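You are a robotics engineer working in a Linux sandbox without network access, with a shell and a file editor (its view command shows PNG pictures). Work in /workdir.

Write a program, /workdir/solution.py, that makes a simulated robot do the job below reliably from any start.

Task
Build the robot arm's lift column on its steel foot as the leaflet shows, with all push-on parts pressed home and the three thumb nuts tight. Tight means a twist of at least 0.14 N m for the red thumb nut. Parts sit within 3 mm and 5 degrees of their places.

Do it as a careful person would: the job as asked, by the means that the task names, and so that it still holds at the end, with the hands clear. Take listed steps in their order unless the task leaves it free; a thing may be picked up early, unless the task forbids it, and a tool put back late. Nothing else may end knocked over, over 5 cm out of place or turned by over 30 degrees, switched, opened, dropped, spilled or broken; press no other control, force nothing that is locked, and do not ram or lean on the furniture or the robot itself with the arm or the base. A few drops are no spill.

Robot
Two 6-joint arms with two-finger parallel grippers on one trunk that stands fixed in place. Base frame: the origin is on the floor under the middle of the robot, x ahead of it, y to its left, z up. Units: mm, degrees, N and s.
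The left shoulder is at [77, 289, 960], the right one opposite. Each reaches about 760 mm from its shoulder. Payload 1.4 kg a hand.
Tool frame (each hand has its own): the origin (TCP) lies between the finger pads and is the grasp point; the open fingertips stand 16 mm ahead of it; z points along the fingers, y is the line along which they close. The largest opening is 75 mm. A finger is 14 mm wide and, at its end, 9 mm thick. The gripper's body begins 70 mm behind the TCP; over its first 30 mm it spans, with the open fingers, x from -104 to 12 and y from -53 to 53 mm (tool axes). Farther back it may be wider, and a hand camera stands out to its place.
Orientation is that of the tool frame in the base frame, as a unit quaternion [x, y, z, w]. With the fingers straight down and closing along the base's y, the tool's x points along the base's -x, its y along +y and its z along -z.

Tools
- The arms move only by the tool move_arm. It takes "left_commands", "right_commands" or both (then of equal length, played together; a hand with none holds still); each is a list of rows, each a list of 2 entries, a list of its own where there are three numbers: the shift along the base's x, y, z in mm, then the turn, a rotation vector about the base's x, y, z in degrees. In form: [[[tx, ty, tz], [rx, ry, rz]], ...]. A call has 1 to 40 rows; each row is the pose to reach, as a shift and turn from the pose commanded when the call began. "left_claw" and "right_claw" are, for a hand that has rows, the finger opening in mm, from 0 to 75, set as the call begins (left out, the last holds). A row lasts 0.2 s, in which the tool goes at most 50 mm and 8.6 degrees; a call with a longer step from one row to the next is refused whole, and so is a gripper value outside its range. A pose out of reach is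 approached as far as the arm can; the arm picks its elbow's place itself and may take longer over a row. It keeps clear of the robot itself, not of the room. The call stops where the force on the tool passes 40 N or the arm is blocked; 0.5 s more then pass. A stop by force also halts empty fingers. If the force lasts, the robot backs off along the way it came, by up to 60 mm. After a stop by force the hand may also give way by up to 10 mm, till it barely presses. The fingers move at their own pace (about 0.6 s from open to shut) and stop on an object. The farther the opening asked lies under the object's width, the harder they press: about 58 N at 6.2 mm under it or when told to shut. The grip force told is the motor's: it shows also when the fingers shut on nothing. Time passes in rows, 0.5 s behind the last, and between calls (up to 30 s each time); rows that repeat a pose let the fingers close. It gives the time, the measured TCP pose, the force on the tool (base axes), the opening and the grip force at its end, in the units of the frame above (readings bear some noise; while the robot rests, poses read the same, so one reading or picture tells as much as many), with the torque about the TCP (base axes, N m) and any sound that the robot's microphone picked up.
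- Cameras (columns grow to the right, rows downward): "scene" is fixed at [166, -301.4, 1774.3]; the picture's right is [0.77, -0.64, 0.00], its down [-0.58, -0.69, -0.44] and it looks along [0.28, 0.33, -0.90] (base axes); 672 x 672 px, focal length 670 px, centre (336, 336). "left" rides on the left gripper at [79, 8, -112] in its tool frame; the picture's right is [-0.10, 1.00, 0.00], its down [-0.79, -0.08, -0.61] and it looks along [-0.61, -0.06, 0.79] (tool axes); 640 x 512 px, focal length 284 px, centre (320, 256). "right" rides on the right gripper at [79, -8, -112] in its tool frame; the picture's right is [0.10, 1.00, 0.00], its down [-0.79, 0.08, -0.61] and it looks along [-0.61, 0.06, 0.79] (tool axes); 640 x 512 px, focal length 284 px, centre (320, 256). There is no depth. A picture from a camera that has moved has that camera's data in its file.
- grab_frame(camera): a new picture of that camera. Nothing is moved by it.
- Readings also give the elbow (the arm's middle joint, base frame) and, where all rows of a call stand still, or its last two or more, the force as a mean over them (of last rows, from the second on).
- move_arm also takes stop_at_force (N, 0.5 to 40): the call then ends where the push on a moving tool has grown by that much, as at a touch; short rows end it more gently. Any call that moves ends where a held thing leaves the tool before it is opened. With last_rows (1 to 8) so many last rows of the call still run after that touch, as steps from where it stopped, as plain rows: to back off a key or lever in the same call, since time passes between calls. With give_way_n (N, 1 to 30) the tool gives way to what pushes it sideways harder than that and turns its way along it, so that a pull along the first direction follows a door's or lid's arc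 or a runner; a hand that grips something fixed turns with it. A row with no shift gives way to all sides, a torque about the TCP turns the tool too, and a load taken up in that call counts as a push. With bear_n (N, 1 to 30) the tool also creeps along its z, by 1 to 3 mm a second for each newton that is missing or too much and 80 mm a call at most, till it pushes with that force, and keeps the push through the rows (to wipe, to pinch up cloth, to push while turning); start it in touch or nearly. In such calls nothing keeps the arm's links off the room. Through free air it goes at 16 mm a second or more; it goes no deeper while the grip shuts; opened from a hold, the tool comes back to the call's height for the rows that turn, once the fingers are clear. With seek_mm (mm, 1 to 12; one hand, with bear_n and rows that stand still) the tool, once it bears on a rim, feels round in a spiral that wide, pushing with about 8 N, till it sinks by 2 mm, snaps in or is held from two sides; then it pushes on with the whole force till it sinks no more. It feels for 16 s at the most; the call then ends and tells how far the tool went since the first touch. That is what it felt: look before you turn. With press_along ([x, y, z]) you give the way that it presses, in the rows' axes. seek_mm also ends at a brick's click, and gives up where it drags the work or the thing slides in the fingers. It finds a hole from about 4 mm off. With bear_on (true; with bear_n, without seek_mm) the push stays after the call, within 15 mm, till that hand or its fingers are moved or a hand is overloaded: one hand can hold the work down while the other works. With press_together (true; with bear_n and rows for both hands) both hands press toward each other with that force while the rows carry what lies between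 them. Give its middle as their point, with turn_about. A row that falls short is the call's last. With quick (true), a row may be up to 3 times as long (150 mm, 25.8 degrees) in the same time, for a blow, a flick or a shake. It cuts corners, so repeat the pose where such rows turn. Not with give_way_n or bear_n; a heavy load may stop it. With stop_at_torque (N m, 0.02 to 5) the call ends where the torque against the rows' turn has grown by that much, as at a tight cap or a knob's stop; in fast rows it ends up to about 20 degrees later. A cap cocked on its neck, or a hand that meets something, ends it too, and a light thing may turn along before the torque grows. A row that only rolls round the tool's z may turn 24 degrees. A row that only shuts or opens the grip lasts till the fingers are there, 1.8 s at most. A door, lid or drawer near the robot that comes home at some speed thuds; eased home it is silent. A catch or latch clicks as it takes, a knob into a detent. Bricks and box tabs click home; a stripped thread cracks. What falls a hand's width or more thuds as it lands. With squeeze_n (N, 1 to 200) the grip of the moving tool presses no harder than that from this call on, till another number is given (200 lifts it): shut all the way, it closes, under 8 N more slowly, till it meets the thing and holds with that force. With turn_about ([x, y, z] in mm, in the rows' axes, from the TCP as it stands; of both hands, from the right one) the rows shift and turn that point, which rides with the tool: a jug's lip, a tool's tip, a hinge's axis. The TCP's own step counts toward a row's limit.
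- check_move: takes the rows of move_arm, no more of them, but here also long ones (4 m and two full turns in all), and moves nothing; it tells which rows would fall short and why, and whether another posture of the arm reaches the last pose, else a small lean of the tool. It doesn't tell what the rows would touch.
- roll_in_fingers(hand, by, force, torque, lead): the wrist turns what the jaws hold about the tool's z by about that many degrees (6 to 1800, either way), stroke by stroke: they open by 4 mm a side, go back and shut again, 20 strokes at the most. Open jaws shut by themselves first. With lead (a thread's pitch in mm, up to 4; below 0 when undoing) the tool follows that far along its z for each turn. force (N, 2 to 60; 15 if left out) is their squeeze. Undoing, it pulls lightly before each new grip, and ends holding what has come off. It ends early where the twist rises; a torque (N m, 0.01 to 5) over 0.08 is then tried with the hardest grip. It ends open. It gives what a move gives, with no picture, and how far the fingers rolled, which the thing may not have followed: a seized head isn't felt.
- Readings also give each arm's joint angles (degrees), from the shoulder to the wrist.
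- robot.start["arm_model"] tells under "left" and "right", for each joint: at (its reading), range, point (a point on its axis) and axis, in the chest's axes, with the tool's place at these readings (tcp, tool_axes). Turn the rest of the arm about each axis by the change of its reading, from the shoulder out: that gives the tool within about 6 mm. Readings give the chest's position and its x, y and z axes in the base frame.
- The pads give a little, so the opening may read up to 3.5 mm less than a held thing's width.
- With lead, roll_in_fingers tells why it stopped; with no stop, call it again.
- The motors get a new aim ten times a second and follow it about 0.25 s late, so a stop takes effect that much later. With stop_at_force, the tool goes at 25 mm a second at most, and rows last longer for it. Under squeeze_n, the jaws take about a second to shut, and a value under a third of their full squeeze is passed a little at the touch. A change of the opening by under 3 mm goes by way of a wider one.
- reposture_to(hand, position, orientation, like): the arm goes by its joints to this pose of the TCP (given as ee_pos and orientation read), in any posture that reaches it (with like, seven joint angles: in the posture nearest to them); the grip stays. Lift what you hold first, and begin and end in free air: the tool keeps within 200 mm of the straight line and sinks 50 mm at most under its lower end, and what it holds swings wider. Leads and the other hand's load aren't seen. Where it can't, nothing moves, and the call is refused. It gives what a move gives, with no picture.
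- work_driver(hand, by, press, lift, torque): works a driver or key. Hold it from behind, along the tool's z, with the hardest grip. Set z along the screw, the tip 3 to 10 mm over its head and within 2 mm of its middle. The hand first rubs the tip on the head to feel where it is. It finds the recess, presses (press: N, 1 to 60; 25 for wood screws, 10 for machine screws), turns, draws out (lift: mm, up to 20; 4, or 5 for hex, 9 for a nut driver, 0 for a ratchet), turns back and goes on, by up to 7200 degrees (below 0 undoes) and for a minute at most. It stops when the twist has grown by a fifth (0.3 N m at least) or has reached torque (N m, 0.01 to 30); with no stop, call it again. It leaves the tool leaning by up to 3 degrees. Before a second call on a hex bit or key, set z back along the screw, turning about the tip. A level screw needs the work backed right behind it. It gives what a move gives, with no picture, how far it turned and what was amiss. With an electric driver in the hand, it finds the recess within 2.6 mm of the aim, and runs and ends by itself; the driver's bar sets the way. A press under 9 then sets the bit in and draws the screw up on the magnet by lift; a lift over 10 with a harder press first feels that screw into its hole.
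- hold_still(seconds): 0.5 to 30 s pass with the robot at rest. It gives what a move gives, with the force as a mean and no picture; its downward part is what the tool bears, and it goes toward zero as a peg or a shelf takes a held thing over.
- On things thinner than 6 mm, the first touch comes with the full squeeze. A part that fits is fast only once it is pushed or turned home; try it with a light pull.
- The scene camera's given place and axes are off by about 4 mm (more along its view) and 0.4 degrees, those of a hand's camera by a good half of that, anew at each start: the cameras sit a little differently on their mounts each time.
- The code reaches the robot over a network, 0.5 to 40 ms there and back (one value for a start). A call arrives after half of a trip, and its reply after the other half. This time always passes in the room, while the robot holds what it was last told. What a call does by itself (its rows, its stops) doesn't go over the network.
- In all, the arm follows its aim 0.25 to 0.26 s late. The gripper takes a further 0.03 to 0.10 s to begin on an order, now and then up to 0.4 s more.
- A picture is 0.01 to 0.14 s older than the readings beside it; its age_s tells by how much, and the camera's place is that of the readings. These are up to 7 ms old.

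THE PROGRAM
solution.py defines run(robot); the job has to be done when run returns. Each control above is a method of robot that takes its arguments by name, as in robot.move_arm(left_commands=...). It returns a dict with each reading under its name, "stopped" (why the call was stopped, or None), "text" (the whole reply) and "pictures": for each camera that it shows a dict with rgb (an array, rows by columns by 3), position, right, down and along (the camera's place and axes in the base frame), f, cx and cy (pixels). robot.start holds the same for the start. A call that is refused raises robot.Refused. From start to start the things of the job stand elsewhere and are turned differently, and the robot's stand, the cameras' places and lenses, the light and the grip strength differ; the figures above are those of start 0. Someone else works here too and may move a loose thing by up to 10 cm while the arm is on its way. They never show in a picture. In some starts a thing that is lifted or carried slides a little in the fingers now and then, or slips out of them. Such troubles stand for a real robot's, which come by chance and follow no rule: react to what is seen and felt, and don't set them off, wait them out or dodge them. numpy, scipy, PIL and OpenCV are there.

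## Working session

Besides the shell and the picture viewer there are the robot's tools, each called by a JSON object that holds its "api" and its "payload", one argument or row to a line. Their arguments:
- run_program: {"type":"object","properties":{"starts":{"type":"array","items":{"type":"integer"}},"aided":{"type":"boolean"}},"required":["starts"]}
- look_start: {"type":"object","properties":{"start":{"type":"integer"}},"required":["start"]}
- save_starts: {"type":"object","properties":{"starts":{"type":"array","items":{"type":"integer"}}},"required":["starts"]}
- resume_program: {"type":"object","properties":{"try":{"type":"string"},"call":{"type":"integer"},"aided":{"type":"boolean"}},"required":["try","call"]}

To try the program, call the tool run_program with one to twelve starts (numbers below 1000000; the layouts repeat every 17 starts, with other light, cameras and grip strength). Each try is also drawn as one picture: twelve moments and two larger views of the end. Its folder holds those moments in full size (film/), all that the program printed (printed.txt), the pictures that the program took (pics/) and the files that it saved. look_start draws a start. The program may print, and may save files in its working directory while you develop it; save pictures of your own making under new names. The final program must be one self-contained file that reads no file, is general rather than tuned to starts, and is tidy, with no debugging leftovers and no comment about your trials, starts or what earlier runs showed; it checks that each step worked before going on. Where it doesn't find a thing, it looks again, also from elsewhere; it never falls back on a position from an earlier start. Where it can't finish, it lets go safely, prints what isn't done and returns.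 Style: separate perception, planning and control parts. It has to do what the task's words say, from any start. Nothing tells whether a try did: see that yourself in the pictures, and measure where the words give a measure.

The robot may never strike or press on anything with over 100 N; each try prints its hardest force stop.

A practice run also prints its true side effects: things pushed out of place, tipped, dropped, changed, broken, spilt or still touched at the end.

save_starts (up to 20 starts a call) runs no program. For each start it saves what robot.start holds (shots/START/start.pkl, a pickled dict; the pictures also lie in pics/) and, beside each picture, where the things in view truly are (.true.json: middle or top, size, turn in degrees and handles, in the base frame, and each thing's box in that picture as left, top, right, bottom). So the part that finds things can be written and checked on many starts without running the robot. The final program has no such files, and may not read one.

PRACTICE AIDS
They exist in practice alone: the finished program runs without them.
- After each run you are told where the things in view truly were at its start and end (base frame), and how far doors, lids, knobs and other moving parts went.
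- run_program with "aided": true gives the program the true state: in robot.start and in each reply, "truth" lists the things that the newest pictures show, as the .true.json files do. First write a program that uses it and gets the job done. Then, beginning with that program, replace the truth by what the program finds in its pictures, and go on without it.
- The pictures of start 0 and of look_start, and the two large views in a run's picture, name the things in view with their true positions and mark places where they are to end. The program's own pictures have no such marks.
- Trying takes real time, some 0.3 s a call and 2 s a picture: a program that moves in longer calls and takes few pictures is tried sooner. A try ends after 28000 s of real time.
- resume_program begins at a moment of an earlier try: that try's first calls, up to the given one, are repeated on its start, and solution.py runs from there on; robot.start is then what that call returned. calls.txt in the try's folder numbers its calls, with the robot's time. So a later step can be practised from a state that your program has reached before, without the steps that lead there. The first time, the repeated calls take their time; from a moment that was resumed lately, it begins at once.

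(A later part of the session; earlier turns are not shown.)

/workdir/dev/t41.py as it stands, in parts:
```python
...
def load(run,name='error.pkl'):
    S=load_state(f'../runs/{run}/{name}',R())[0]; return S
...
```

{"api": "run_program", "payload": {
  "starts": [144,129,135,136,141,131]
}}

```text
start 144: the program ran to its end; ended at 555 s after 314 calls; force stops 1, the hardest at 44 N; side effects: none; picture: runs/037_start144/film.png
truly, at the start (base frame, mm): column foot middle [448.0, 60.0, 838.0], turned -90.0 degrees; stepper motor middle [589.0, 143.0, 772.0], turned -88.0 degrees; orange carriage middle [377.0, 274.0, 751.0], turned -26.0 degrees; blue micro servo middle [396.0, -183.0, 758.0], turned 56.0 degrees; white top plate middle [581.0, 292.0, 749.0], turned -84.0 degrees; red-sealed ball bearing middle [451.0, -220.0, 746.0], turned -105.0 degrees; black bump stop middle [334.0, 100.0, 750.0], turned -2.0 degrees; flanged rod bearing middle [615.0, -218.0, 760.0], turned -68.0 degrees; black bump stop middle [356.0, -105.0, 750.0], turned -40.0 degrees; flanged rod bearing middle [543.0, -78.0, 760.0], turned 42.0 degrees; black bump stop middle [466.0, -269.0, 750.0], turned -88.0 degrees; flanged rod bearing middle [416.0, -76.0, 760.0], turned 168.0 degrees; blue shaft coupler middle [598.0, -98.0, 754.0], turned 13.0 degrees; threaded spindle middle [593.0, 5.0, 815.0], turned -90.0 degrees; limit switch module middle [529.0, -136.0, 755.0], turned -14.0 degrees; yellow pinion middle [597.0, -269.0, 748.0], turned -167.0 degrees
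truly, at the end (base frame, mm): column foot middle [442.0, -37.0, 838.0], turned -137.0 degrees; stepper motor middle [436.0, -31.0, 780.0], turned -137.0 degrees; orange carriage middle [377.0, 274.0, 751.0], turned -26.0 degrees; blue micro servo middle [396.0, -183.0, 758.0], turned 56.0 degrees; white top plate middle [581.0, 292.0, 749.0], turned -84.0 degrees; red-sealed ball bearing middle [451.0, -220.0, 746.0], turned -105.0 degrees; black bump stop middle [478.0, -76.0, 825.0], turned -29.0 degrees; flanged rod bearing middle [615.0, -218.0, 760.0], turned -68.0 degrees; black bump stop middle [396.0, -73.0, 825.0], turned -46.0 degrees; flanged rod bearing middle [543.0, -78.0, 760.0], turned 42.0 degrees; black bump stop middle [466.0, -269.0, 750.0], turned -88.0 degrees; flanged rod bearing middle [387.0, -117.0, 760.0], turned 157.0 degrees; blue shaft coupler middle [439.0, -34.0, 810.0], turned -172.0 degrees; threaded spindle middle [439.0, -34.0, 881.0], turned -154.0 degrees; limit switch module middle [403.0, 5.0, 812.0], turned -137.0 degrees; yellow pinion middle [597.0, -269.0, 748.0], turned -167.0 degrees
Stopped at the bump stop: it won't go home.
Not fitted: bump stop, bump stop, carriage, rod bearing, rod bearing, rod bearing, servo, pinion, top plate, ball bearing, thumb nut, thumb nut, thumb nut, hand wheel.

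start 129: the program ran to its end; ended at 1506 s after 762 calls; force stops 0; side effects: none; picture: runs/037_start129/film.png
truly, at the start (base frame, mm): column foot middle [348.0, 10.0, 838.0], turned -90.0 degrees; stepper motor middle [481.0, 181.0, 772.0], turned -96.0 degrees; orange carriage middle [300.0, 227.0, 751.0], turned -79.0 degrees; blue micro servo middle [468.0, 68.0, 758.0], turned 80.0 degrees; white top plate middle [570.0, 306.0, 749.0], turned 4.0 degrees; red-sealed ball bearing middle [516.0, -95.0, 746.0], turned 104.0 degrees; black bump stop middle [422.0, 180.0, 750.0], turned -178.0 degrees; flanged rod bearing middle [429.0, -126.0, 760.0], turned 47.0 degrees; black bump stop middle [364.0, -120.0, 750.0], turned 176.0 degrees; flanged rod bearing middle [408.0, -196.0, 760.0], turned 87.0 degrees; black bump stop middle [518.0, -296.0, 750.0], turned 144.0 degrees; flanged rod bearing middle [280.0, -229.0, 760.0], turned -116.0 degrees; blue shaft coupler middle [310.0, -154.0, 754.0], turned 158.0 degrees; threaded spindle middle [493.0, -45.0, 815.0], turned -90.0 degrees; limit switch module middle [474.0, -203.0, 755.0], turned -8.0 degrees; yellow pinion middle [239.0, -73.0, 749.0], turned 36.0 degrees
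truly, at the end (base frame, mm): column foot middle [348.0, 10.0, 838.0], turned -90.0 degrees; stepper motor middle [340.0, 9.0, 780.0], turned -90.0 degrees; orange carriage middle [350.0, 10.0, 842.0], turned -90.0 degrees; blue micro servo middle [292.0, 9.0, 857.0], turned 90.0 degrees; white top plate middle [372.0, 9.0, 924.0], turned -90.0 degrees; red-sealed ball bearing middle [343.0, 9.0, 931.0], turned 123.0 degrees; black bump stop middle [401.0, 10.0, 825.0], turned -147.0 degrees; flanged rod bearing middle [343.0, -48.0, 853.0], turned 115.0 degrees; flanged rod bearing middle [343.0, 68.0, 853.0], turned 34.0 degrees; black bump stop middle [343.0, -48.0, 825.0], turned -126.0 degrees; flanged rod bearing middle [401.0, 10.0, 853.0], turned -143.0 degrees; blue shaft coupler middle [343.0, 9.0, 810.0], turned -57.0 degrees; threaded spindle middle [343.0, 9.0, 881.0], turned -84.0 degrees; limit switch module middle [291.0, 10.0, 811.0], turned 90.0 degrees; yellow pinion middle [292.0, 9.0, 875.0], turned -28.0 degrees; purple hand wheel middle [343.0, 9.0, 952.0], turned 99.0 degrees
Trouble with the carriage: it slipped out of the fingers.
Trouble with the carriage: it slipped out of the fingers.
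Trouble with the rod bearing: it isn't where it was.
The lift column is built.

start 135: the program ran to its end; ended at 1580 s after 825 calls; force stops 0; side effects: none; picture: runs/037_start135/film.png
truly, at the start (base frame, mm): column foot middle [365.0, -29.0, 838.0], turned -88.0 degrees; stepper motor middle [555.0, -220.0, 772.0], turned 16.0 degrees; orange carriage middle [329.0, 189.0, 751.0], turned -51.0 degrees; blue micro servo middle [600.0, -307.0, 758.0], turned 165.0 degrees; white top plate middle [510.0, 176.0, 749.0], turned -89.0 degrees; red-sealed ball bearing middle [561.0, -144.0, 746.0], turned -101.0 degrees; black bump stop middle [323.0, -272.0, 750.0], turned -124.0 degrees; flanged rod bearing middle [269.0, -209.0, 760.0], turned 147.0 degrees; black bump stop middle [459.0, -313.0, 750.0], turned -79.0 degrees; flanged rod bearing middle [488.0, -120.0, 760.0], turned 136.0 degrees; black bump stop middle [535.0, -355.0, 750.0], turned 75.0 degrees; flanged rod bearing middle [430.0, -200.0, 760.0], turned -90.0 degrees; blue shaft coupler middle [375.0, -228.0, 754.0], turned -75.0 degrees; threaded spindle middle [543.0, -95.0, 815.0], turned -90.0 degrees; limit switch module middle [444.0, -358.0, 755.0], turned -49.0 degrees; yellow pinion middle [518.0, -300.0, 749.0], turned -17.0 degrees
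truly, at the end (base frame, mm): column foot middle [365.0, -29.0, 838.0], turned -88.0 degrees; stepper motor middle [356.0, -29.0, 780.0], turned -88.0 degrees; orange carriage middle [367.0, -29.0, 842.0], turned -87.0 degrees; blue micro servo middle [308.0, -32.0, 857.0], turned 93.0 degrees; white top plate middle [389.0, -28.0, 924.0], turned -88.0 degrees; red-sealed ball bearing middle [360.0, -29.0, 931.0], turned -88.0 degrees; black bump stop middle [418.0, -27.0, 825.0], turned 87.0 degrees; black bump stop middle [362.0, -87.0, 825.0], turned 13.0 degrees; flanged rod bearing middle [418.0, -27.0, 853.0], turned 108.0 degrees; flanged rod bearing middle [362.0, -87.0, 853.0], turned -71.0 degrees; blue shaft coupler middle [359.0, -29.0, 810.0], turned 136.0 degrees; threaded spindle middle [359.0, -29.0, 881.0], turned -75.0 degrees; limit switch module middle [308.0, -32.0, 811.0], turned -88.0 degrees; yellow pinion middle [308.0, -32.0, 875.0], turned 99.0 degrees; purple hand wheel middle [359.0, -29.0, 952.0], turned 130.0 degrees; red thumb nut middle [418.0, -27.0, 933.0], turned -85.0 degrees
Trouble with the stepper motor: it doesn't find its way in.
Trouble with the hand wheel: it doesn't find its way in.
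The lift column is built.

start 136: the program ran to its end; ended at 1419 s after 774 calls; force stops 0; side effects: none; picture: runs/037_start136/film.png
truly, at the start (base frame, mm): column foot middle [466.0, 6.0, 838.0], turned -88.0 degrees; stepper motor middle [588.0, -143.0, 772.0], turned -139.0 degrees; orange carriage middle [417.0, 242.0, 751.0], turned -90.0 degrees; blue micro servo middle [602.0, -253.0, 758.0], turned -34.0 degrees; white top plate middle [565.0, 267.0, 749.0], turned 76.0 degrees; red-sealed ball bearing middle [564.0, -203.0, 746.0], turned 175.0 degrees; black bump stop middle [322.0, -51.0, 750.0], turned -122.0 degrees; flanged rod bearing middle [477.0, -120.0, 760.0], turned -152.0 degrees; black bump stop middle [420.0, -154.0, 750.0], turned 142.0 degrees; flanged rod bearing middle [366.0, -204.0, 760.0], turned 5.0 degrees; black bump stop middle [547.0, -290.0, 750.0], turned 106.0 degrees; flanged rod bearing middle [326.0, 20.0, 760.0], turned -108.0 degrees; blue shaft coupler middle [335.0, 110.0, 754.0], turned -172.0 degrees; threaded spindle middle [593.0, -45.0, 815.0], turned -90.0 degrees; limit switch module middle [520.0, -187.0, 755.0], turned 90.0 degrees; yellow pinion middle [432.0, -272.0, 749.0], turned 13.0 degrees
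truly, at the end (base frame, mm): column foot middle [466.0, 6.0, 838.0], turned -89.0 degrees; stepper motor middle [458.0, 5.0, 780.0], turned -89.0 degrees; orange carriage middle [469.0, 6.0, 842.0], turned -89.0 degrees; blue micro servo middle [410.0, 4.0, 857.0], turned -89.0 degrees; white top plate middle [490.0, 7.0, 924.0], turned -89.0 degrees; red-sealed ball bearing middle [462.0, 6.0, 931.0], turned -161.0 degrees; black bump stop middle [463.0, -52.0, 825.0], turned -151.0 degrees; flanged rod bearing middle [460.0, 64.0, 853.0], turned -168.0 degrees; flanged rod bearing middle [519.0, 7.0, 853.0], turned -21.0 degrees; flanged rod bearing middle [463.0, -52.0, 853.0], turned -125.0 degrees; threaded spindle middle [462.0, 6.0, 881.0], turned -82.0 degrees; limit switch module middle [410.0, 5.0, 811.0], turned 92.0 degrees; yellow pinion middle [410.0, 4.0, 875.0], turned 163.0 degrees; purple hand wheel middle [462.0, 6.0, 952.0], turned 179.0 degrees; red thumb nut middle [460.0, 64.0, 933.0], turned -23.0 degrees; red thumb nut middle [519.0, 7.0, 933.0], turned -29.0 degrees
Trouble with the limit switch: it isn't where it was.
The lift column is built.

start 141: the program ran to its end; ended at 1369 s after 719 calls; force stops 0; side effects: none; picture: runs/037_start141/film.png
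truly, at the start (base frame, mm): column foot middle [378.0, -66.0, 838.0], turned 93.0 degrees; stepper motor middle [418.0, -281.0, 772.0], turned 159.0 degrees; orange carriage middle [347.0, 179.0, 751.0], turned 109.0 degrees; blue micro servo middle [487.0, -245.0, 758.0], turned -156.0 degrees; white top plate middle [519.0, 185.0, 749.0], turned -90.0 degrees; red-sealed ball bearing middle [468.0, -194.0, 746.0], turned -81.0 degrees; black bump stop middle [357.0, -355.0, 750.0], turned -6.0 degrees; flanged rod bearing middle [367.0, 52.0, 760.0], turned 176.0 degrees; black bump stop middle [547.0, -197.0, 750.0], turned 130.0 degrees; flanged rod bearing middle [550.0, -343.0, 760.0], turned -108.0 degrees; black bump stop middle [283.0, -368.0, 750.0], turned 167.0 degrees; flanged rod bearing middle [466.0, -343.0, 760.0], turned 85.0 degrees; blue shaft coupler middle [298.0, -241.0, 754.0], turned 13.0 degrees; threaded spindle middle [543.0, -95.0, 815.0], turned -90.0 degrees; limit switch module middle [357.0, -283.0, 755.0], turned 83.0 degrees; yellow pinion middle [519.0, -292.0, 749.0], turned 58.0 degrees
truly, at the end (base frame, mm): column foot middle [378.0, -66.0, 838.0], turned 94.0 degrees; stepper motor middle [386.0, -66.0, 780.0], turned 94.0 degrees; orange carriage middle [375.0, -67.0, 842.0], turned 94.0 degrees; blue micro servo middle [434.0, -63.0, 857.0], turned -86.0 degrees; white top plate middle [354.0, -68.0, 924.0], turned 94.0 degrees; red-sealed ball bearing middle [383.0, -66.0, 931.0], turned -59.0 degrees; flanged rod bearing middle [386.0, -124.0, 853.0], turned -45.0 degrees; flanged rod bearing middle [325.0, -70.0, 853.0], turned -49.0 degrees; flanged rod bearing middle [379.0, -8.0, 853.0], turned -167.0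 degrees; threaded spindle middle [383.0, -66.0, 881.0], turned -85.0 degrees; yellow pinion middle [434.0, -63.0, 875.0], turned 68.0 degrees; purple hand wheel middle [383.0, -66.0, 952.0], turned 51.0 degrees; red thumb nut middle [387.0, -124.0, 933.0], turned 32.0 degrees; red thumb nut middle [379.0, -8.0, 933.0], turned 67.0 degrees; red thumb nut middle [325.0, -70.0, 933.0], turned 7.0 degrees; wrist middle [458.0, -600.0, 997.0], turned to 0.0 degrees (shut 0.0, open 50.0)
truly, parts that move: wrist turns from 0 (shut) to 50 (open) degrees: 0 at the start, 0 to 0 on the way, 0 at the end
The lift column is built.

start 131: the program ran to its end; ended at 1475 s after 784 calls; force stops 0; side effects: none; picture: runs/037_start131/film.png
truly, at the start (base frame, mm): column foot middle [366.0, 93.0, 838.0], turned 91.0 degrees; stepper motor middle [542.0, 110.0, 772.0], turned -82.0 degrees; orange carriage middle [382.0, 289.0, 751.0], turned -91.0 degrees; blue micro servo middle [353.0, -68.0, 758.0], turned -2.0 degrees; white top plate middle [526.0, 286.0, 749.0], turned -91.0 degrees; red-sealed ball bearing middle [304.0, -83.0, 746.0], turned -63.0 degrees; black bump stop middle [353.0, -123.0, 750.0], turned -78.0 degrees; flanged rod bearing middle [399.0, -57.0, 760.0], turned 164.0 degrees; black bump stop middle [275.0, -170.0, 750.0], turned -13.0 degrees; flanged rod bearing middle [538.0, -177.0, 760.0], turned -163.0 degrees; black bump stop middle [550.0, -256.0, 750.0], turned 20.0 degrees; flanged rod bearing middle [370.0, -209.0, 760.0], turned -159.0 degrees; blue shaft coupler middle [479.0, -226.0, 754.0], turned -123.0 degrees; threaded spindle middle [543.0, 5.0, 815.0], turned -90.0 degrees; limit switch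 module middle [475.0, 15.0, 755.0], turned 157.0 degrees; yellow pinion middle [420.0, -250.0, 749.0], turned 107.0 degrees
truly, at the end (base frame, mm): column foot middle [364.0, 92.0, 838.0], turned 90.0 degrees; stepper motor middle [373.0, 91.0, 780.0], turned 89.0 degrees; orange carriage middle [362.0, 91.0, 842.0], turned 90.0 degrees; blue micro servo middle [422.0, 91.0, 857.0], turned 90.0 degrees; white top plate middle [340.0, 92.0, 924.0], turned 89.0 degrees; red-sealed ball bearing middle [369.0, 92.0, 931.0], turned -33.0 degrees; black bump stop middle [311.0, 92.0, 825.0], turned 140.0 degrees; flanged rod bearing middle [369.0, 150.0, 853.0], turned 155.0 degrees; flanged rod bearing middle [368.0, 34.0, 853.0], turned -148.0 degrees; black bump stop middle [369.0, 34.0, 825.0], turned 110.0 degrees; flanged rod bearing middle [311.0, 92.0, 853.0], turned -1.0 degrees; blue shaft coupler middle [369.0, 92.0, 810.0], turned -42.0 degrees; threaded spindle middle [369.0, 92.0, 881.0], turned -73.0 degrees; limit switch module middle [421.0, 92.0, 811.0], turned 89.0 degrees; yellow pinion middle [422.0, 91.0, 875.0], turned -175.0 degrees; purple hand wheel middle [369.0, 92.0, 952.0], turned 163.0 degrees
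The lift column is built.
```

View /workdir/runs/037_start144/film.png

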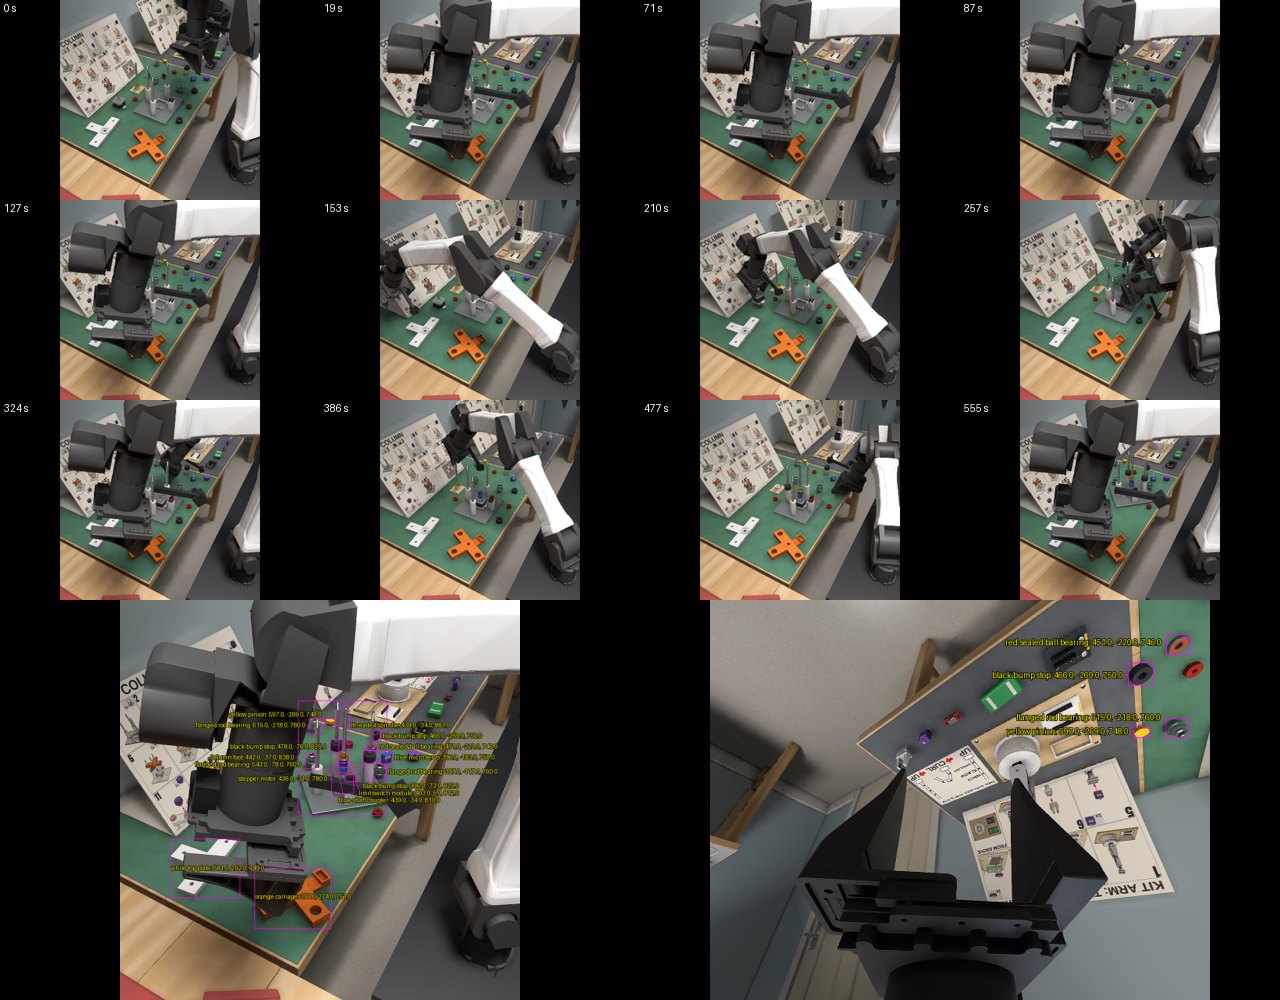

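```bash
cd /workdir/runs/037_start144; ls film; ls pics | wc -l; ls pics/*.png | tail -42 | xargs -n1 basename | tr '\n' ' '; sed -n '200,314p' calls.txt | awk '{printf "%s:%s%s ", $1,$2,substr($4,1,1)}'; cat printed.txt; ls pics | tail -3; cat pics/$(ls pics | grep json | tail -1) | head -c 900
```

```text
00_0s.png
01_19s.png
02_71s.png
03_87s.png
04_127s.png
05_153s.png
06_210s.png
07_257s.png
08_324s.png
09_386s.png
10_477s.png
11_555s.png
232
215_right.png 216_left.png 219_right.png 220_left.png 227_right.png 228_left.png 229_left.png 235_left.png 237_left.png 243_left.png 244_right.png 246_left.png 247_right.png 254_left.png 255_right.png 256_left.png 260_left.png 262_left.png 269_left.png 270_right.png 273_left.png 274_right.png 276_left.png 277_right.png 285_left.png 286_right.png 287_left.png 291_left.png 293_left.png 300_left.png 301_right.png 304_left.png 305_right.png 308_left.png 309_right.png 318_left.png 319_right.png 328_left.png 329_right.png 338_left.png 339_right.png 343_left.png 200:375.0m 201:380.1m 202:381.8m 203:386.3m 204:386.4g 205:388.4m 206:388.4g 207:389.6m 208:390.5m 209:391.9m 210:396.3m 211:401.2m 212:401.3g 213:401.3g 214:403.4m 215:403.4g 216:403.4g 217:405.7m 218:407.2m 219:408.6m 220:409.5m 221:410.4m 222:410.4g 223:410.4g 224:411.3g 225:421.4m 226:422.6m 227:424.9m 228:424.9g 229:427.1m 230:427.1g 231:428.3m 232:429.2m 233:430.5m 234:435.3m 235:440.8m 236:440.8g 237:440.9g 238:442.6m 239:443.4m 240:443.4g 241:443.4g 242:444.9m 243:444.9g 244:444.9g 245:447.2m 246:448.1m 247:449.4m 248:451.7m 249:452.6m 250:453.9m 251:453.9g 252:453.9g 253:455.0g 254:465.3m 255:467.1m 256:472.2m 257:472.2g 258:474.4m 259:474.4g 260:475.5m 261:476.9m 262:478.2m 263:482.3m 264:487.0m 265:487.1g 266:487.1g 267:489.1m 268:489.8m 269:489.8g 270:489.8g 271:491.6m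 272:492.3m 273:492.3g 274:492.4g 275:494.8m 276:495.8m 277:497.1m 278:502.2m 279:502.9m 280:503.8m 281:505.1m 282:505.1g 283:505.2g 284:508.6m 285:509.5m 286:510.3m 287:511.6m 288:512.6m 289:514.3m 290:515.2m 291:516.5m 292:516.6g 293:516.6g 294:519.9m 295:520.8m 296:521.7m 297:523.0m 298:524.0m 299:525.7m 300:526.9m 301:528.2m 302:528.2g 303:528.2g 304:531.6m 305:532.5m 306:532.5g 307:537.3m 308:540.2m 309:541.8m 310:544.1m 311:545.0m 312:547.5m 313:553.4m 314:554.9m Stopped at the bump stop: it won't go home.
Not fitted: bump stop, bump stop, carriage, rod bearing, rod bearing, rod bearing, servo, pinion, top plate, ball bearing, thumb nut, thumb nut, thumb nut, hand wheel.
339_right.png
343_left.json
343_left.png
{"position": [457.7, 23.9, 974.1], "right": [0.507, -0.8596, 0.0627], "down": [-0.8322, -0.4694, 0.2951], "along": [-0.2242, -0.2018, -0.9534], "f": 284.5, "cx": 320.0, "cy": 256.0, "age_s": 0.045}
```

```bash
cd /workdir/dev; cat > mont.py <<'E'
import sys,glob,cv2,numpy as np,json,os
run=sys.argv[1]; lo,hi=int(sys.argv[2]),int(sys.argv[3]); cols=int(sys.argv[4]) if len(sys.argv)>4 else 4; sc=float(sys.argv[5]) if len(sys.argv)>5 else 0.6
fs=[f for f in sorted(glob.glob(f'../runs/{run}/pics/*.png'),key=lambda f:int(os.path.basename(f).split('_')[0])) if lo<=int(os.path.basename(f).split('_')[0])<=hi and 'scene' not in f]
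ims=[]
for f in fs:
    im=cv2.resize(cv2.imread(f),None,fx=sc,fy=sc,interpolation=cv2.INTER_AREA); j=json.load(open(f[:-3]+'json'))
    cv2.putText(im,os.path.basename(f)[:-4]+' '+str([round(v) for v in j['position']]),(3,14),0,0.45,(0,255,255),1); ims.append(im)
while len(ims)%cols: ims.append(ims[0]*0)
cv2.imwrite('../tmp/a.png',np.vstack([np.hstack(ims[i:i+cols]) for i in range(0,len(ims),cols)]))
E
python mont.py 037_start144 300 343 4 0.62
```

```text
(no output)
```

View /workdir/tmp/a.png

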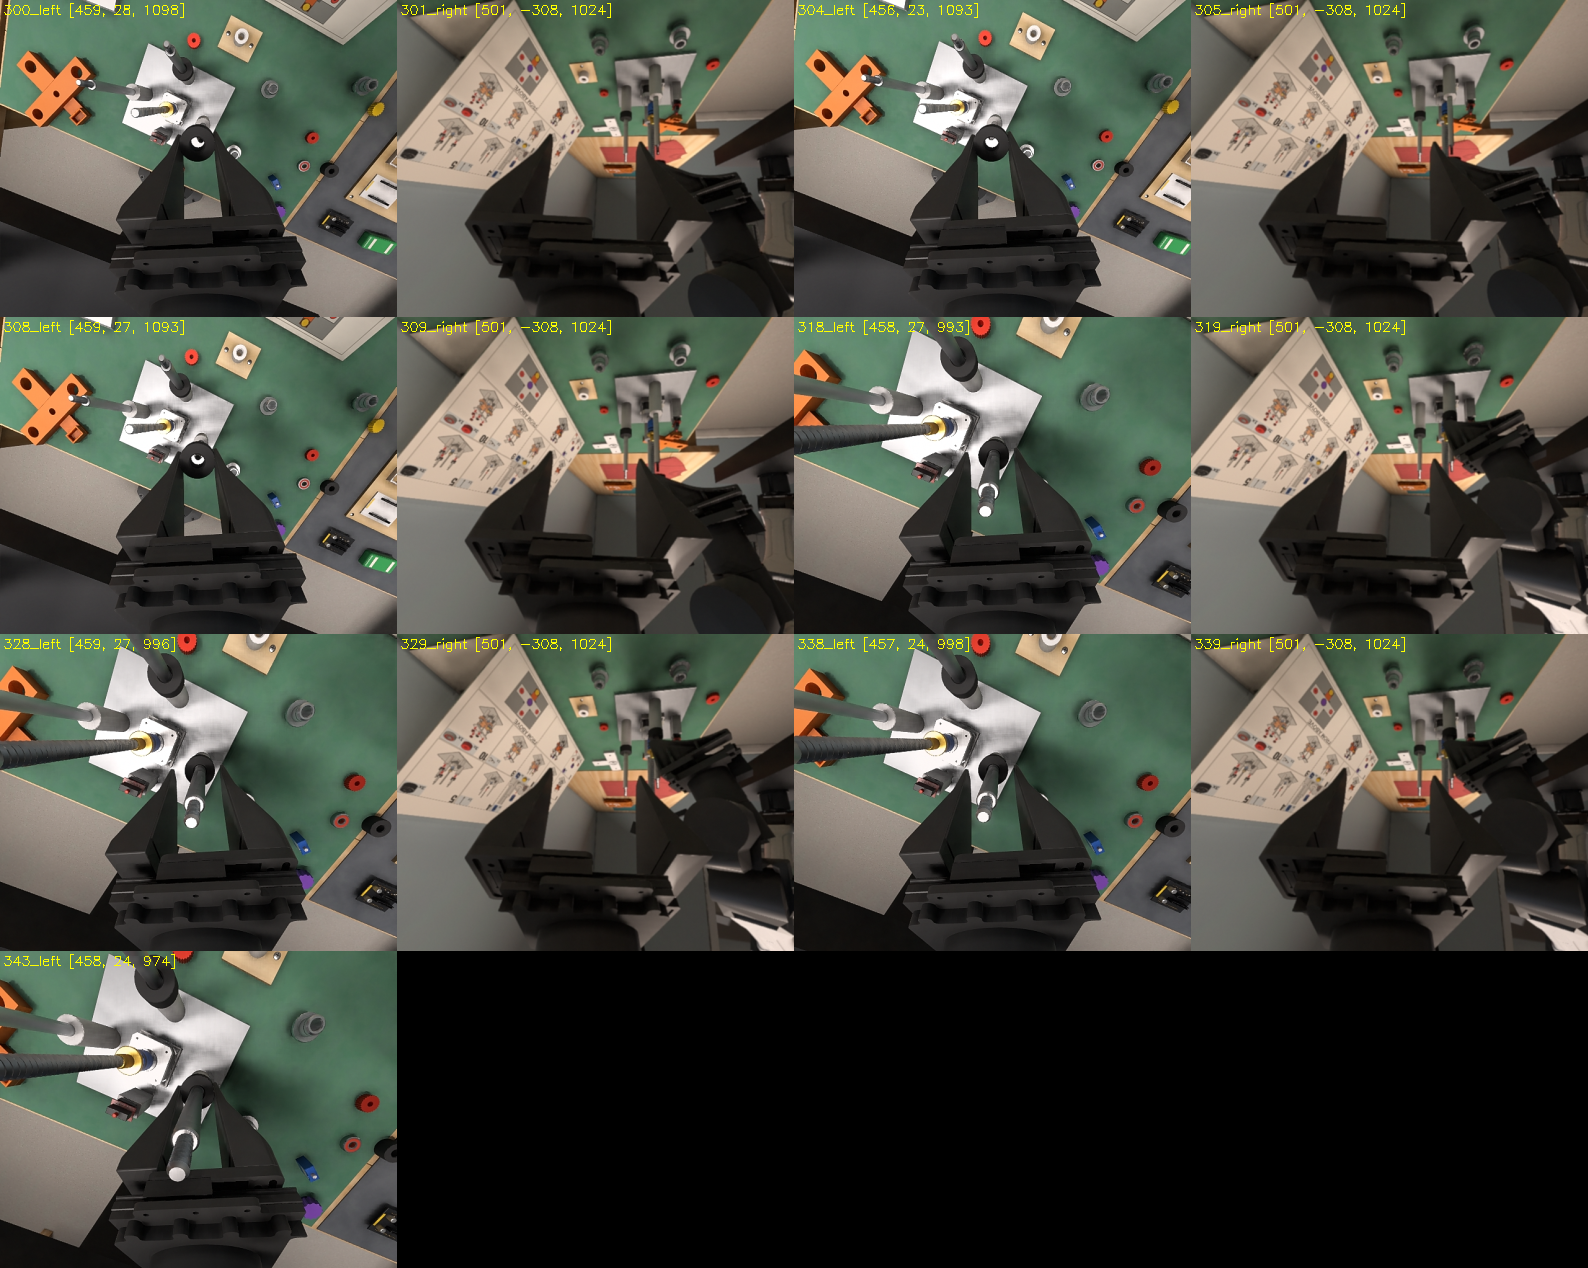

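```bash
cd /workdir/src; cat 49_sight.py; cat 40_view.py
```

```text
def anchor(view, bench, place, others=()):
    """Corrects a view's pose by the column's edges, above all by those near a place."""
    pivot = pose(apply(inv(bench.foot), [place])[0])
    start = swing_search(view, bench.built, bench.foot, 2, others)
    result = fit([view], bench.built, start, [3, 3, 3, 0.6, 0.6, 0.6], bench.foot, others, pivot=pivot, near=70)
    if result.quality > 0.3:
        view.set_tool(bench.foot @ inv(result.pose) @ view.tool)
    anchor.quality = result.quality  #dev


def refit_foot(view, bench):
    """Fits the column, which may have been shifted and turned a little on the table."""
    steps = np.arange(-24, 25, 3)
    guesses = nudge(bench.foot, grid(steps, steps, [0], [0], [0], steps[2:-2] / 1.5))
    start = guesses[edge_scores(view, bench.built, bench.foot, guesses, most=200).argmax()]
    fits = [fit([view], bench.built, T, [10, 10, 2, 0.5, 0.5, 4], reaches=(6, 4, 3, 2, 1.5)) for T in (bench.foot, start)]
    return fits[int(fits[1].quality > fits[0].quality + 0.05)]


def squared_up(place, planned, point):
    """A part's pose in the tool frame once the pads have centred a point of it and set it square to them."""
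    R = turn(turn_vector(place[:3, :3] @ planned[:3, :3].T) * [0, 1, 0]) @ planned[:3, :3]
    return pose(apply(place, [point])[0] * [1, 0, 1] - R @ point, R)


SLIDES = np.insert(grid(np.arange(-8, 8.1), [0], np.arange(-8, 8.1), [0], np.arange(-16, 17, 4)), 5, 0, axis=1)


def fit_held(views, bench, kind, gripped, swivel):
    """The fit of a held part, given its pose in the tool frame as it was gripped, and whether it has
    slid since. The first view is the holding hand's own; a second tells how far from that the part is.
    Only of a large part do the pictures tell whether it has tipped between the pads."""
    bodies, others, hold = alone(kind.shape), bench.blockers(), inv(gripped)
    expected, pads = views[0].tool @ gripped, hinge(2, yaw_of(hold) + 180, apply(hold, [(0, 0, 10)])[0])

    def match(start, spread):
        spread = np.array([*spread, swivel if kind.symmetry else 1e-3])
        result = fit(views[:1], bodies, start, spread, None, others, (7, 5, 4, 3, 2, 1.5), pads)
        if len(views) > 1:
            ray, steps = result.pose[:3, 3] - views[0].camera[:3, 3], np.arange(-7, 7.1, 0.5)
            guesses = pose(np.outer(steps, unit(ray))) @ result.pose
            scores = edge_scores(views[1], bodies, result.pose, guesses, others) * (1 - steps ** 2 / 200)
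            result = fit(views, bodies, guesses[scores.argmax()], spread, start, others, (3, 2, 2, 1.5), pads)
        return result

    firm = match(expected, (1.5, 0.8, 2, 0.4, 0.7))
    large = max(kind.radius, kind.height) > 33
    slides = SLIDES[large | (SLIDES[:, 4] == 0)]
    guesses = nudge(expected @ pads, slides) @ inv(pads)
    scores = sum(edge_scores(view, bodies, firm.pose, guesses, others, 150) for view in views)
    scores *= 1 - (slides ** 2 / [900, 1, 900, 1, 3000, 1]).sum(1)
    slid = match(guesses[scores.argmax()], (2, 0.8, 2, 0.4, 3 if large else 0.7))
    log("held", firm.quality, gap(expected @ pads, firm.pose @ pads), "slid", slid.quality, gap(expected @ pads, slid.pose @ pads))  #dev
    return (slid, True) if slid.quality > firm.quality + 0.07 else (firm, False)


def find_on_column(views, bench, kind, goal):
    """The nudge from its goal to where a part is seen, there or above, and how surely it is seen."""
    others, bodies, best = bench.blockers(), alone(kind.shape), (-1, 0)
    for start in np.arange(4, kind.entry + 10, 10):
        heights = start + np.arange(-5, 5, 0.7)
        T, guesses = raised(goal, start), raised(goal, heights)
        scores = sum(edge_scores(view, bodies, T, guesses, others) + 0.6 * colour_scores(view, kind, T, guesses, others)
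                     for view in views)
        best = max(best, (scores.max(), heights[scores.argmax()]))
    spread, findings = [1, 1, 2, 1, 1, 1.5 if kind.symmetry else 1e-3], []
    for height in (best[1], 0)[:1 + (best[1] > 2)]:
        result = fit(views, bodies, raised(goal, height), spread, others=others, reaches=(3, 2, 2, 1.5))
        colour = max(colour_scores(view, kind, result.pose, result.pose[None], others, 0)[0] for view in views)
        findings.append((gap(goal, result.pose), np.sqrt(result.quality * max(colour, 0.3))))
    log("on column", best[1], gap(goal, result.pose), result.quality, colour, result.edges)  #dev
    return max(findings, key=lambda finding: finding[1])
# ======================================================================================
# Perception: pictures, and fitting shapes to their edges
# ======================================================================================

# Ranges of hue (degrees), saturation and brightness.
COLOURS = {"red": (-15, 17, 0.27, 1, 0.09, 1), "orange": (17, 36, 0.5, 1, 0.3, 1), "brass": (32, 56, 0.45, 1, 0.25, 1),
           "yellow": (38, 70, 0.32, 1, 0.42, 1), "blue": (198, 234, 0.38, 1, 0.15, 1), "purple": (245, 300, 0.28, 1, 0.2, 1),
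           "black": (-30, 330, 0, 0.27, 0, 0.33), "grey": (-30, 330, 0, 0.19, 0.24, 1), "white": (-30, 330, 0, 0.2, 0.66, 1),
           "green": (100, 180, 0.17, 1, 0.08, 1)}


class View:
    """A picture with the pose of its camera. blockers are (shape, pose, growth) of what hides things."""

    def __init__(self, picture, camera, blockers=()):
        self.rgb, self.focal = picture["rgb"], picture["f"]
        self.centre = np.array([picture["cx"], picture["cy"]]) - 0.5
        self.camera, self.blockers = camera, list(blockers)
        self.sightings = []

    def set_tool(self, tool):
        """Places a hand camera's view by the pose of its tool."""
        self.tool, self.camera = tool, tool @ self.arm.mount()
        self.blockers[:1] = [(hand_shape(self.opening), tool, 1.2)]

    @property
    @lru_cache(6)
    def smooth(self):
        return cv2.GaussianBlur(self.rgb.astype(np.float32), (0, 0), 0.6)

    @cached_property
    def edge_maps(self):
        """How clearly each pixel lies on an edge, for each of 8 directions of its normal."""
        gx, gy = cv2.Sobel(self.smooth, -1, 1, 0), cv2.Sobel(self.smooth, -1, 0, 1)
        scale = (self.smooth.mean(2) + 60) * 0.8
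        slopes = [np.linalg.norm(gx * np.cos(a) + gy * np.sin(a), axis=2) / scale for a in np.arange(8) * np.pi / 8]
        return np.array([cv2.GaussianBlur(np.clip(slopes[k] - slopes[k - 4], 0, 1) * 255, (0, 0), 1.0)
                         for k in range(8)]).astype(np.uint8)

    @cached_property
    def colours(self):
        """For each colour, how far each pixel has it."""
        hsv = cv2.cvtColor(self.smooth / 255, cv2.COLOR_RGB2HSV)
        hsv[..., 0] = (hsv[..., 0] + 30) % 360 - 30
        hsv[hsv[..., 2] < 0.09, 1] = 0
        shares = {name: cv2.GaussianBlur(cv2.inRange(hsv, limits[::2], tuple(np.add(limits[1::2], 1e-3))), (3, 3), 0.7)
                  for name, limits in COLOURS.items()}
        return shares | {f"not {name}": 255 - shares[name] for name in ("green", "red")}

    @cached_property
    def clear(self):
        """255 where the hand itself isn't in the picture."""
        mask = np.full(self.rgb.shape[:2], 255, np.uint8)
        for hull in finger_hulls(self.opening) + [PALM]:
            cv2.fillConvexPoly(mask, cv2.convexHull(self.project(hull, self.tool).astype(np.int32)), 0)
        return cv2.erode(mask, np.ones((9, 9)))

    def fade(self):
        """Frees the memory of the picture; the sightings stay."""
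        for name in ("rgb", "edge_maps", "colours", "clear"):
            self.__dict__.pop(name, None)

    def coarseness(self, T):
        """About how many mm a pixel covers of something that lies at T."""
        sight = self.camera[:3, 3] - T[:3, 3]
        distance = np.linalg.norm(sight)
        return distance / self.focal / np.sqrt(max(sight[2] / distance, 0.05))

    def project(self, points, T=np.eye(4)):
        seen = apply(inv(self.camera) @ T, points)
        return seen[..., :2] / seen[..., 2:].clip(1) * self.focal + self.centre

    def inside(self, pixels):
        return ((pixels > 3) & (pixels < np.array(self.rgb.shape[1::-1]) - 4)).all(-1)

    def lookup(self, image, pixels, *channel):
        u, v = np.moveaxis(np.round(pixels).astype(int), -1, 0)
        return image[(*channel, v.clip(0, self.rgb.shape[0] - 1), u.clip(0, self.rgb.shape[1] - 1))]

    def shows(self, points, others=()):
        """Which of these base-frame points are in the picture and hidden by nothing."""
        eye = self.camera[:3, 3]
        seen = self.inside(self.project(points)) & ((points - eye) @ self.camera[:3, 2] > 20)
        rays = points - eye
        lengths = np.linalg.norm(rays, axis=1)
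        for shape, T, grow in [*self.blockers, *others]:
            middle, radius = shape.ball
            middle = T[:3, :3] @ middle + T[:3, 3] - eye
            along = np.minimum(rays @ middle / lengths, lengths)
            near = seen & (middle @ middle - 2 * along * (rays @ middle) / lengths + along ** 2 < radius ** 2)
            if near.any():
                seen[near] = ~shape.hides((eye - T[:3, 3]) @ T[:3, :3], (points[near] - T[:3, 3]) @ T[:3, :3], grow)
        return seen

    def outline(self, bodies, T, others=()):
        """The visible edges of bodies, given as (shape, pose in T): their points in T's frame,
        their pixels and their normals in the picture."""
        points, tangents = [], []
        for shape, local in bodies:
            p, t = shape.edges(apply(inv(T @ local), [self.camera[:3, 3]])[0])
            points.append(apply(local, p))
            tangents.append(t @ local[:3, :3].T)
        points, tangents = np.vstack(points), np.vstack(tangents)
        seen = self.shows(apply(T, points), [(shape, T @ local, -0.12) for shape, local in bodies] + list(others))
        pixels = self.project(points[seen], T)
        along = self.project(points[seen] + 0.1 * tangents[seen], T) - pixels
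        along /= np.linalg.norm(along, axis=1)[:, None] + 1e-12
        return points[seen], pixels, along[:, ::-1] * [1, -1]

    def edges_near(self, pixels, normals, reach):
        """For each pixel, how far along its normal the likeliest edge lies, and how clear that is."""
        if not len(pixels):
            return np.zeros(0), np.zeros(0)
        steps = np.arange(-reach - 1, reach + 1.01, 0.5)
        places = pixels[:, None] + steps[:, None] * normals[:, None]
        along = normals[:, None, ::-1] * [1, -1]
        colours = sum(cv2.remap(self.smooth, (places + k * along).astype(np.float32), None, cv2.INTER_LINEAR,
                                borderMode=cv2.BORDER_REPLICATE) for k in (-1, 0, 1)) / 3
        slope = 100 * np.linalg.norm(colours[:, 2:] - colours[:, :-2], axis=2) / (colours[:, 1:-1].mean(2) + 60)
        peak = (slope[:, 1:-1] >= slope[:, :-2]) & (slope[:, 1:-1] > slope[:, 2:])
        merit = peak * np.sqrt(slope[:, 1:-1]) * np.exp(-0.5 * (steps[2:-2] / (0.7 * reach)) ** 2)
        best, rows = merit.argmax(1), np.arange(len(pixels))
        before, at, after = (slope[rows, best + k] for k in range(3))
        offset = steps[best + 2] + 0.25 * (before - after) / np.minimum(before - 2 * at + after, -1e-6)
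        clearness = (merit.max(1) > 0) * np.clip((at - 2.2) / 7, 0, 1)
        return np.where(clearness > 0, offset, 0), clearness

    def leverage(self, T, points, normals):
        """Pixels that each edge point moves along its normal for each nudge of T."""
        local = inv(self.camera) @ T
        seen = apply(local, points)
        pull = self.focal / seen[:, 2:] * np.c_[normals, -(normals * seen[:, :2]).sum(1) / seen[:, 2]]
        pull = pull @ local[:3, :3]
        return np.c_[pull, np.radians(np.cross(points, pull))]


# quality: the share of the expected edges that were found; information: inverse covariance of a nudge.
Fit = namedtuple("Fit", "pose quality edges information")
EDGE_NOISE = 0.8


def alone(shape):
    return [(shape, np.eye(4))]


def fit(views, bodies, start, spread, prior=None, others=(), reaches=(4, 3, 3, 2, 2, 1.5), pivot=np.eye(4), near=1e4):
    """The pose near start at which the edges of bodies best match the views, given that it lies
    within about spread (a nudge at pivot) of prior. Edges within near of the pivot count most."""
    T, prior = start @ pivot, (start if prior is None else prior) @ pivot
    bodies = [(shape, inv(pivot) @ local) for shape, local in bodies]
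    stiffness = np.diag(1 / np.asarray(spread, float) ** 2)
    for reach in reaches:
        rows = []
        for view in views:
            points, pixels, normals = view.outline(bodies, T, others)
            rows.append(np.c_[view.leverage(T, points, normals), *view.edges_near(pixels, normals, reach),
                              1 + (points ** 2).sum(1) / near ** 2])
        rows = np.vstack(rows)
        J, (offset, clearness, remoteness) = rows[:, :6], rows[:, 6:].T
        step, drift = np.zeros(6), gap(T, prior)
        for _ in range(4):
            weight = clearness / (1 + ((offset - J @ step) / (0.3 * reach)) ** 2) / EDGE_NOISE ** 2 / remoteness
            information = J.T @ (weight[:, None] * J)
            step = np.linalg.solve(information + stiffness, J.T @ (weight * offset) + stiffness @ drift)
        T = nudge(T, step)
    found = (clearness * (abs(offset - J @ step) < 0.8)).sum()
    return Fit(T @ inv(pivot), found / max(len(rows), 20), len(rows), information)


def edge_scores(view, bodies, T, guesses, others=(), most=250):
    """How well the outline that bodies have at T matches the picture at each of the guessed poses."""
    points, _, normals = view.outline(bodies, T, others)
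    if len(points) < 8:
        return np.zeros(len(guesses))
    thin = slice(None, None, len(points) // most + 1)
    channel = np.round(np.arctan2(normals[thin, 1], normals[thin, 0]) * 8 / np.pi).astype(int) % 8
    return view.lookup(view.edge_maps, view.project(points[thin], guesses), channel).mean(1) / 255


def camera_pose(picture):
    U, _, V = np.linalg.svd(np.stack([picture["right"], picture["down"], picture["along"]], 1))
    return pose(picture["position"], U @ V)


def swing_search(view, bodies, T, angle, others=()):
    """T swung about the camera, by up to angle, to where its outline matches best."""
    steps = np.arange(-angle, angle + 0.01, 0.4)
    guesses = view.camera @ pose(R=turn(grid(steps, steps, steps[len(steps) // 2 % 3::3]))) @ inv(view.camera) @ T
    return guesses[edge_scores(view, bodies, T, guesses, others, 150).argmax()]


def fit_mount(picture, mount, opening):
    """The true pose of a hand's camera in the tool frame, from the outline of the open fingers."""
    view, hand = View(picture, np.eye(4)), hand_shape(opening)
    points = apply(inv(mount), hand.points)
    outline = Shape(hulls=[PALM - [0, 0, 1000]])
    outline.points, outline.tangents = points, hand.tangents @ mount[:3, :3]
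    result = fit([view], alone(outline), np.eye(4), [1.5, 1.5, 3, 0.15, 0.15, 0.15], reaches=(9, 8, 6, 4, 4, 3, 2, 1.5))
    return mount @ inv(result.pose), result.quality
```

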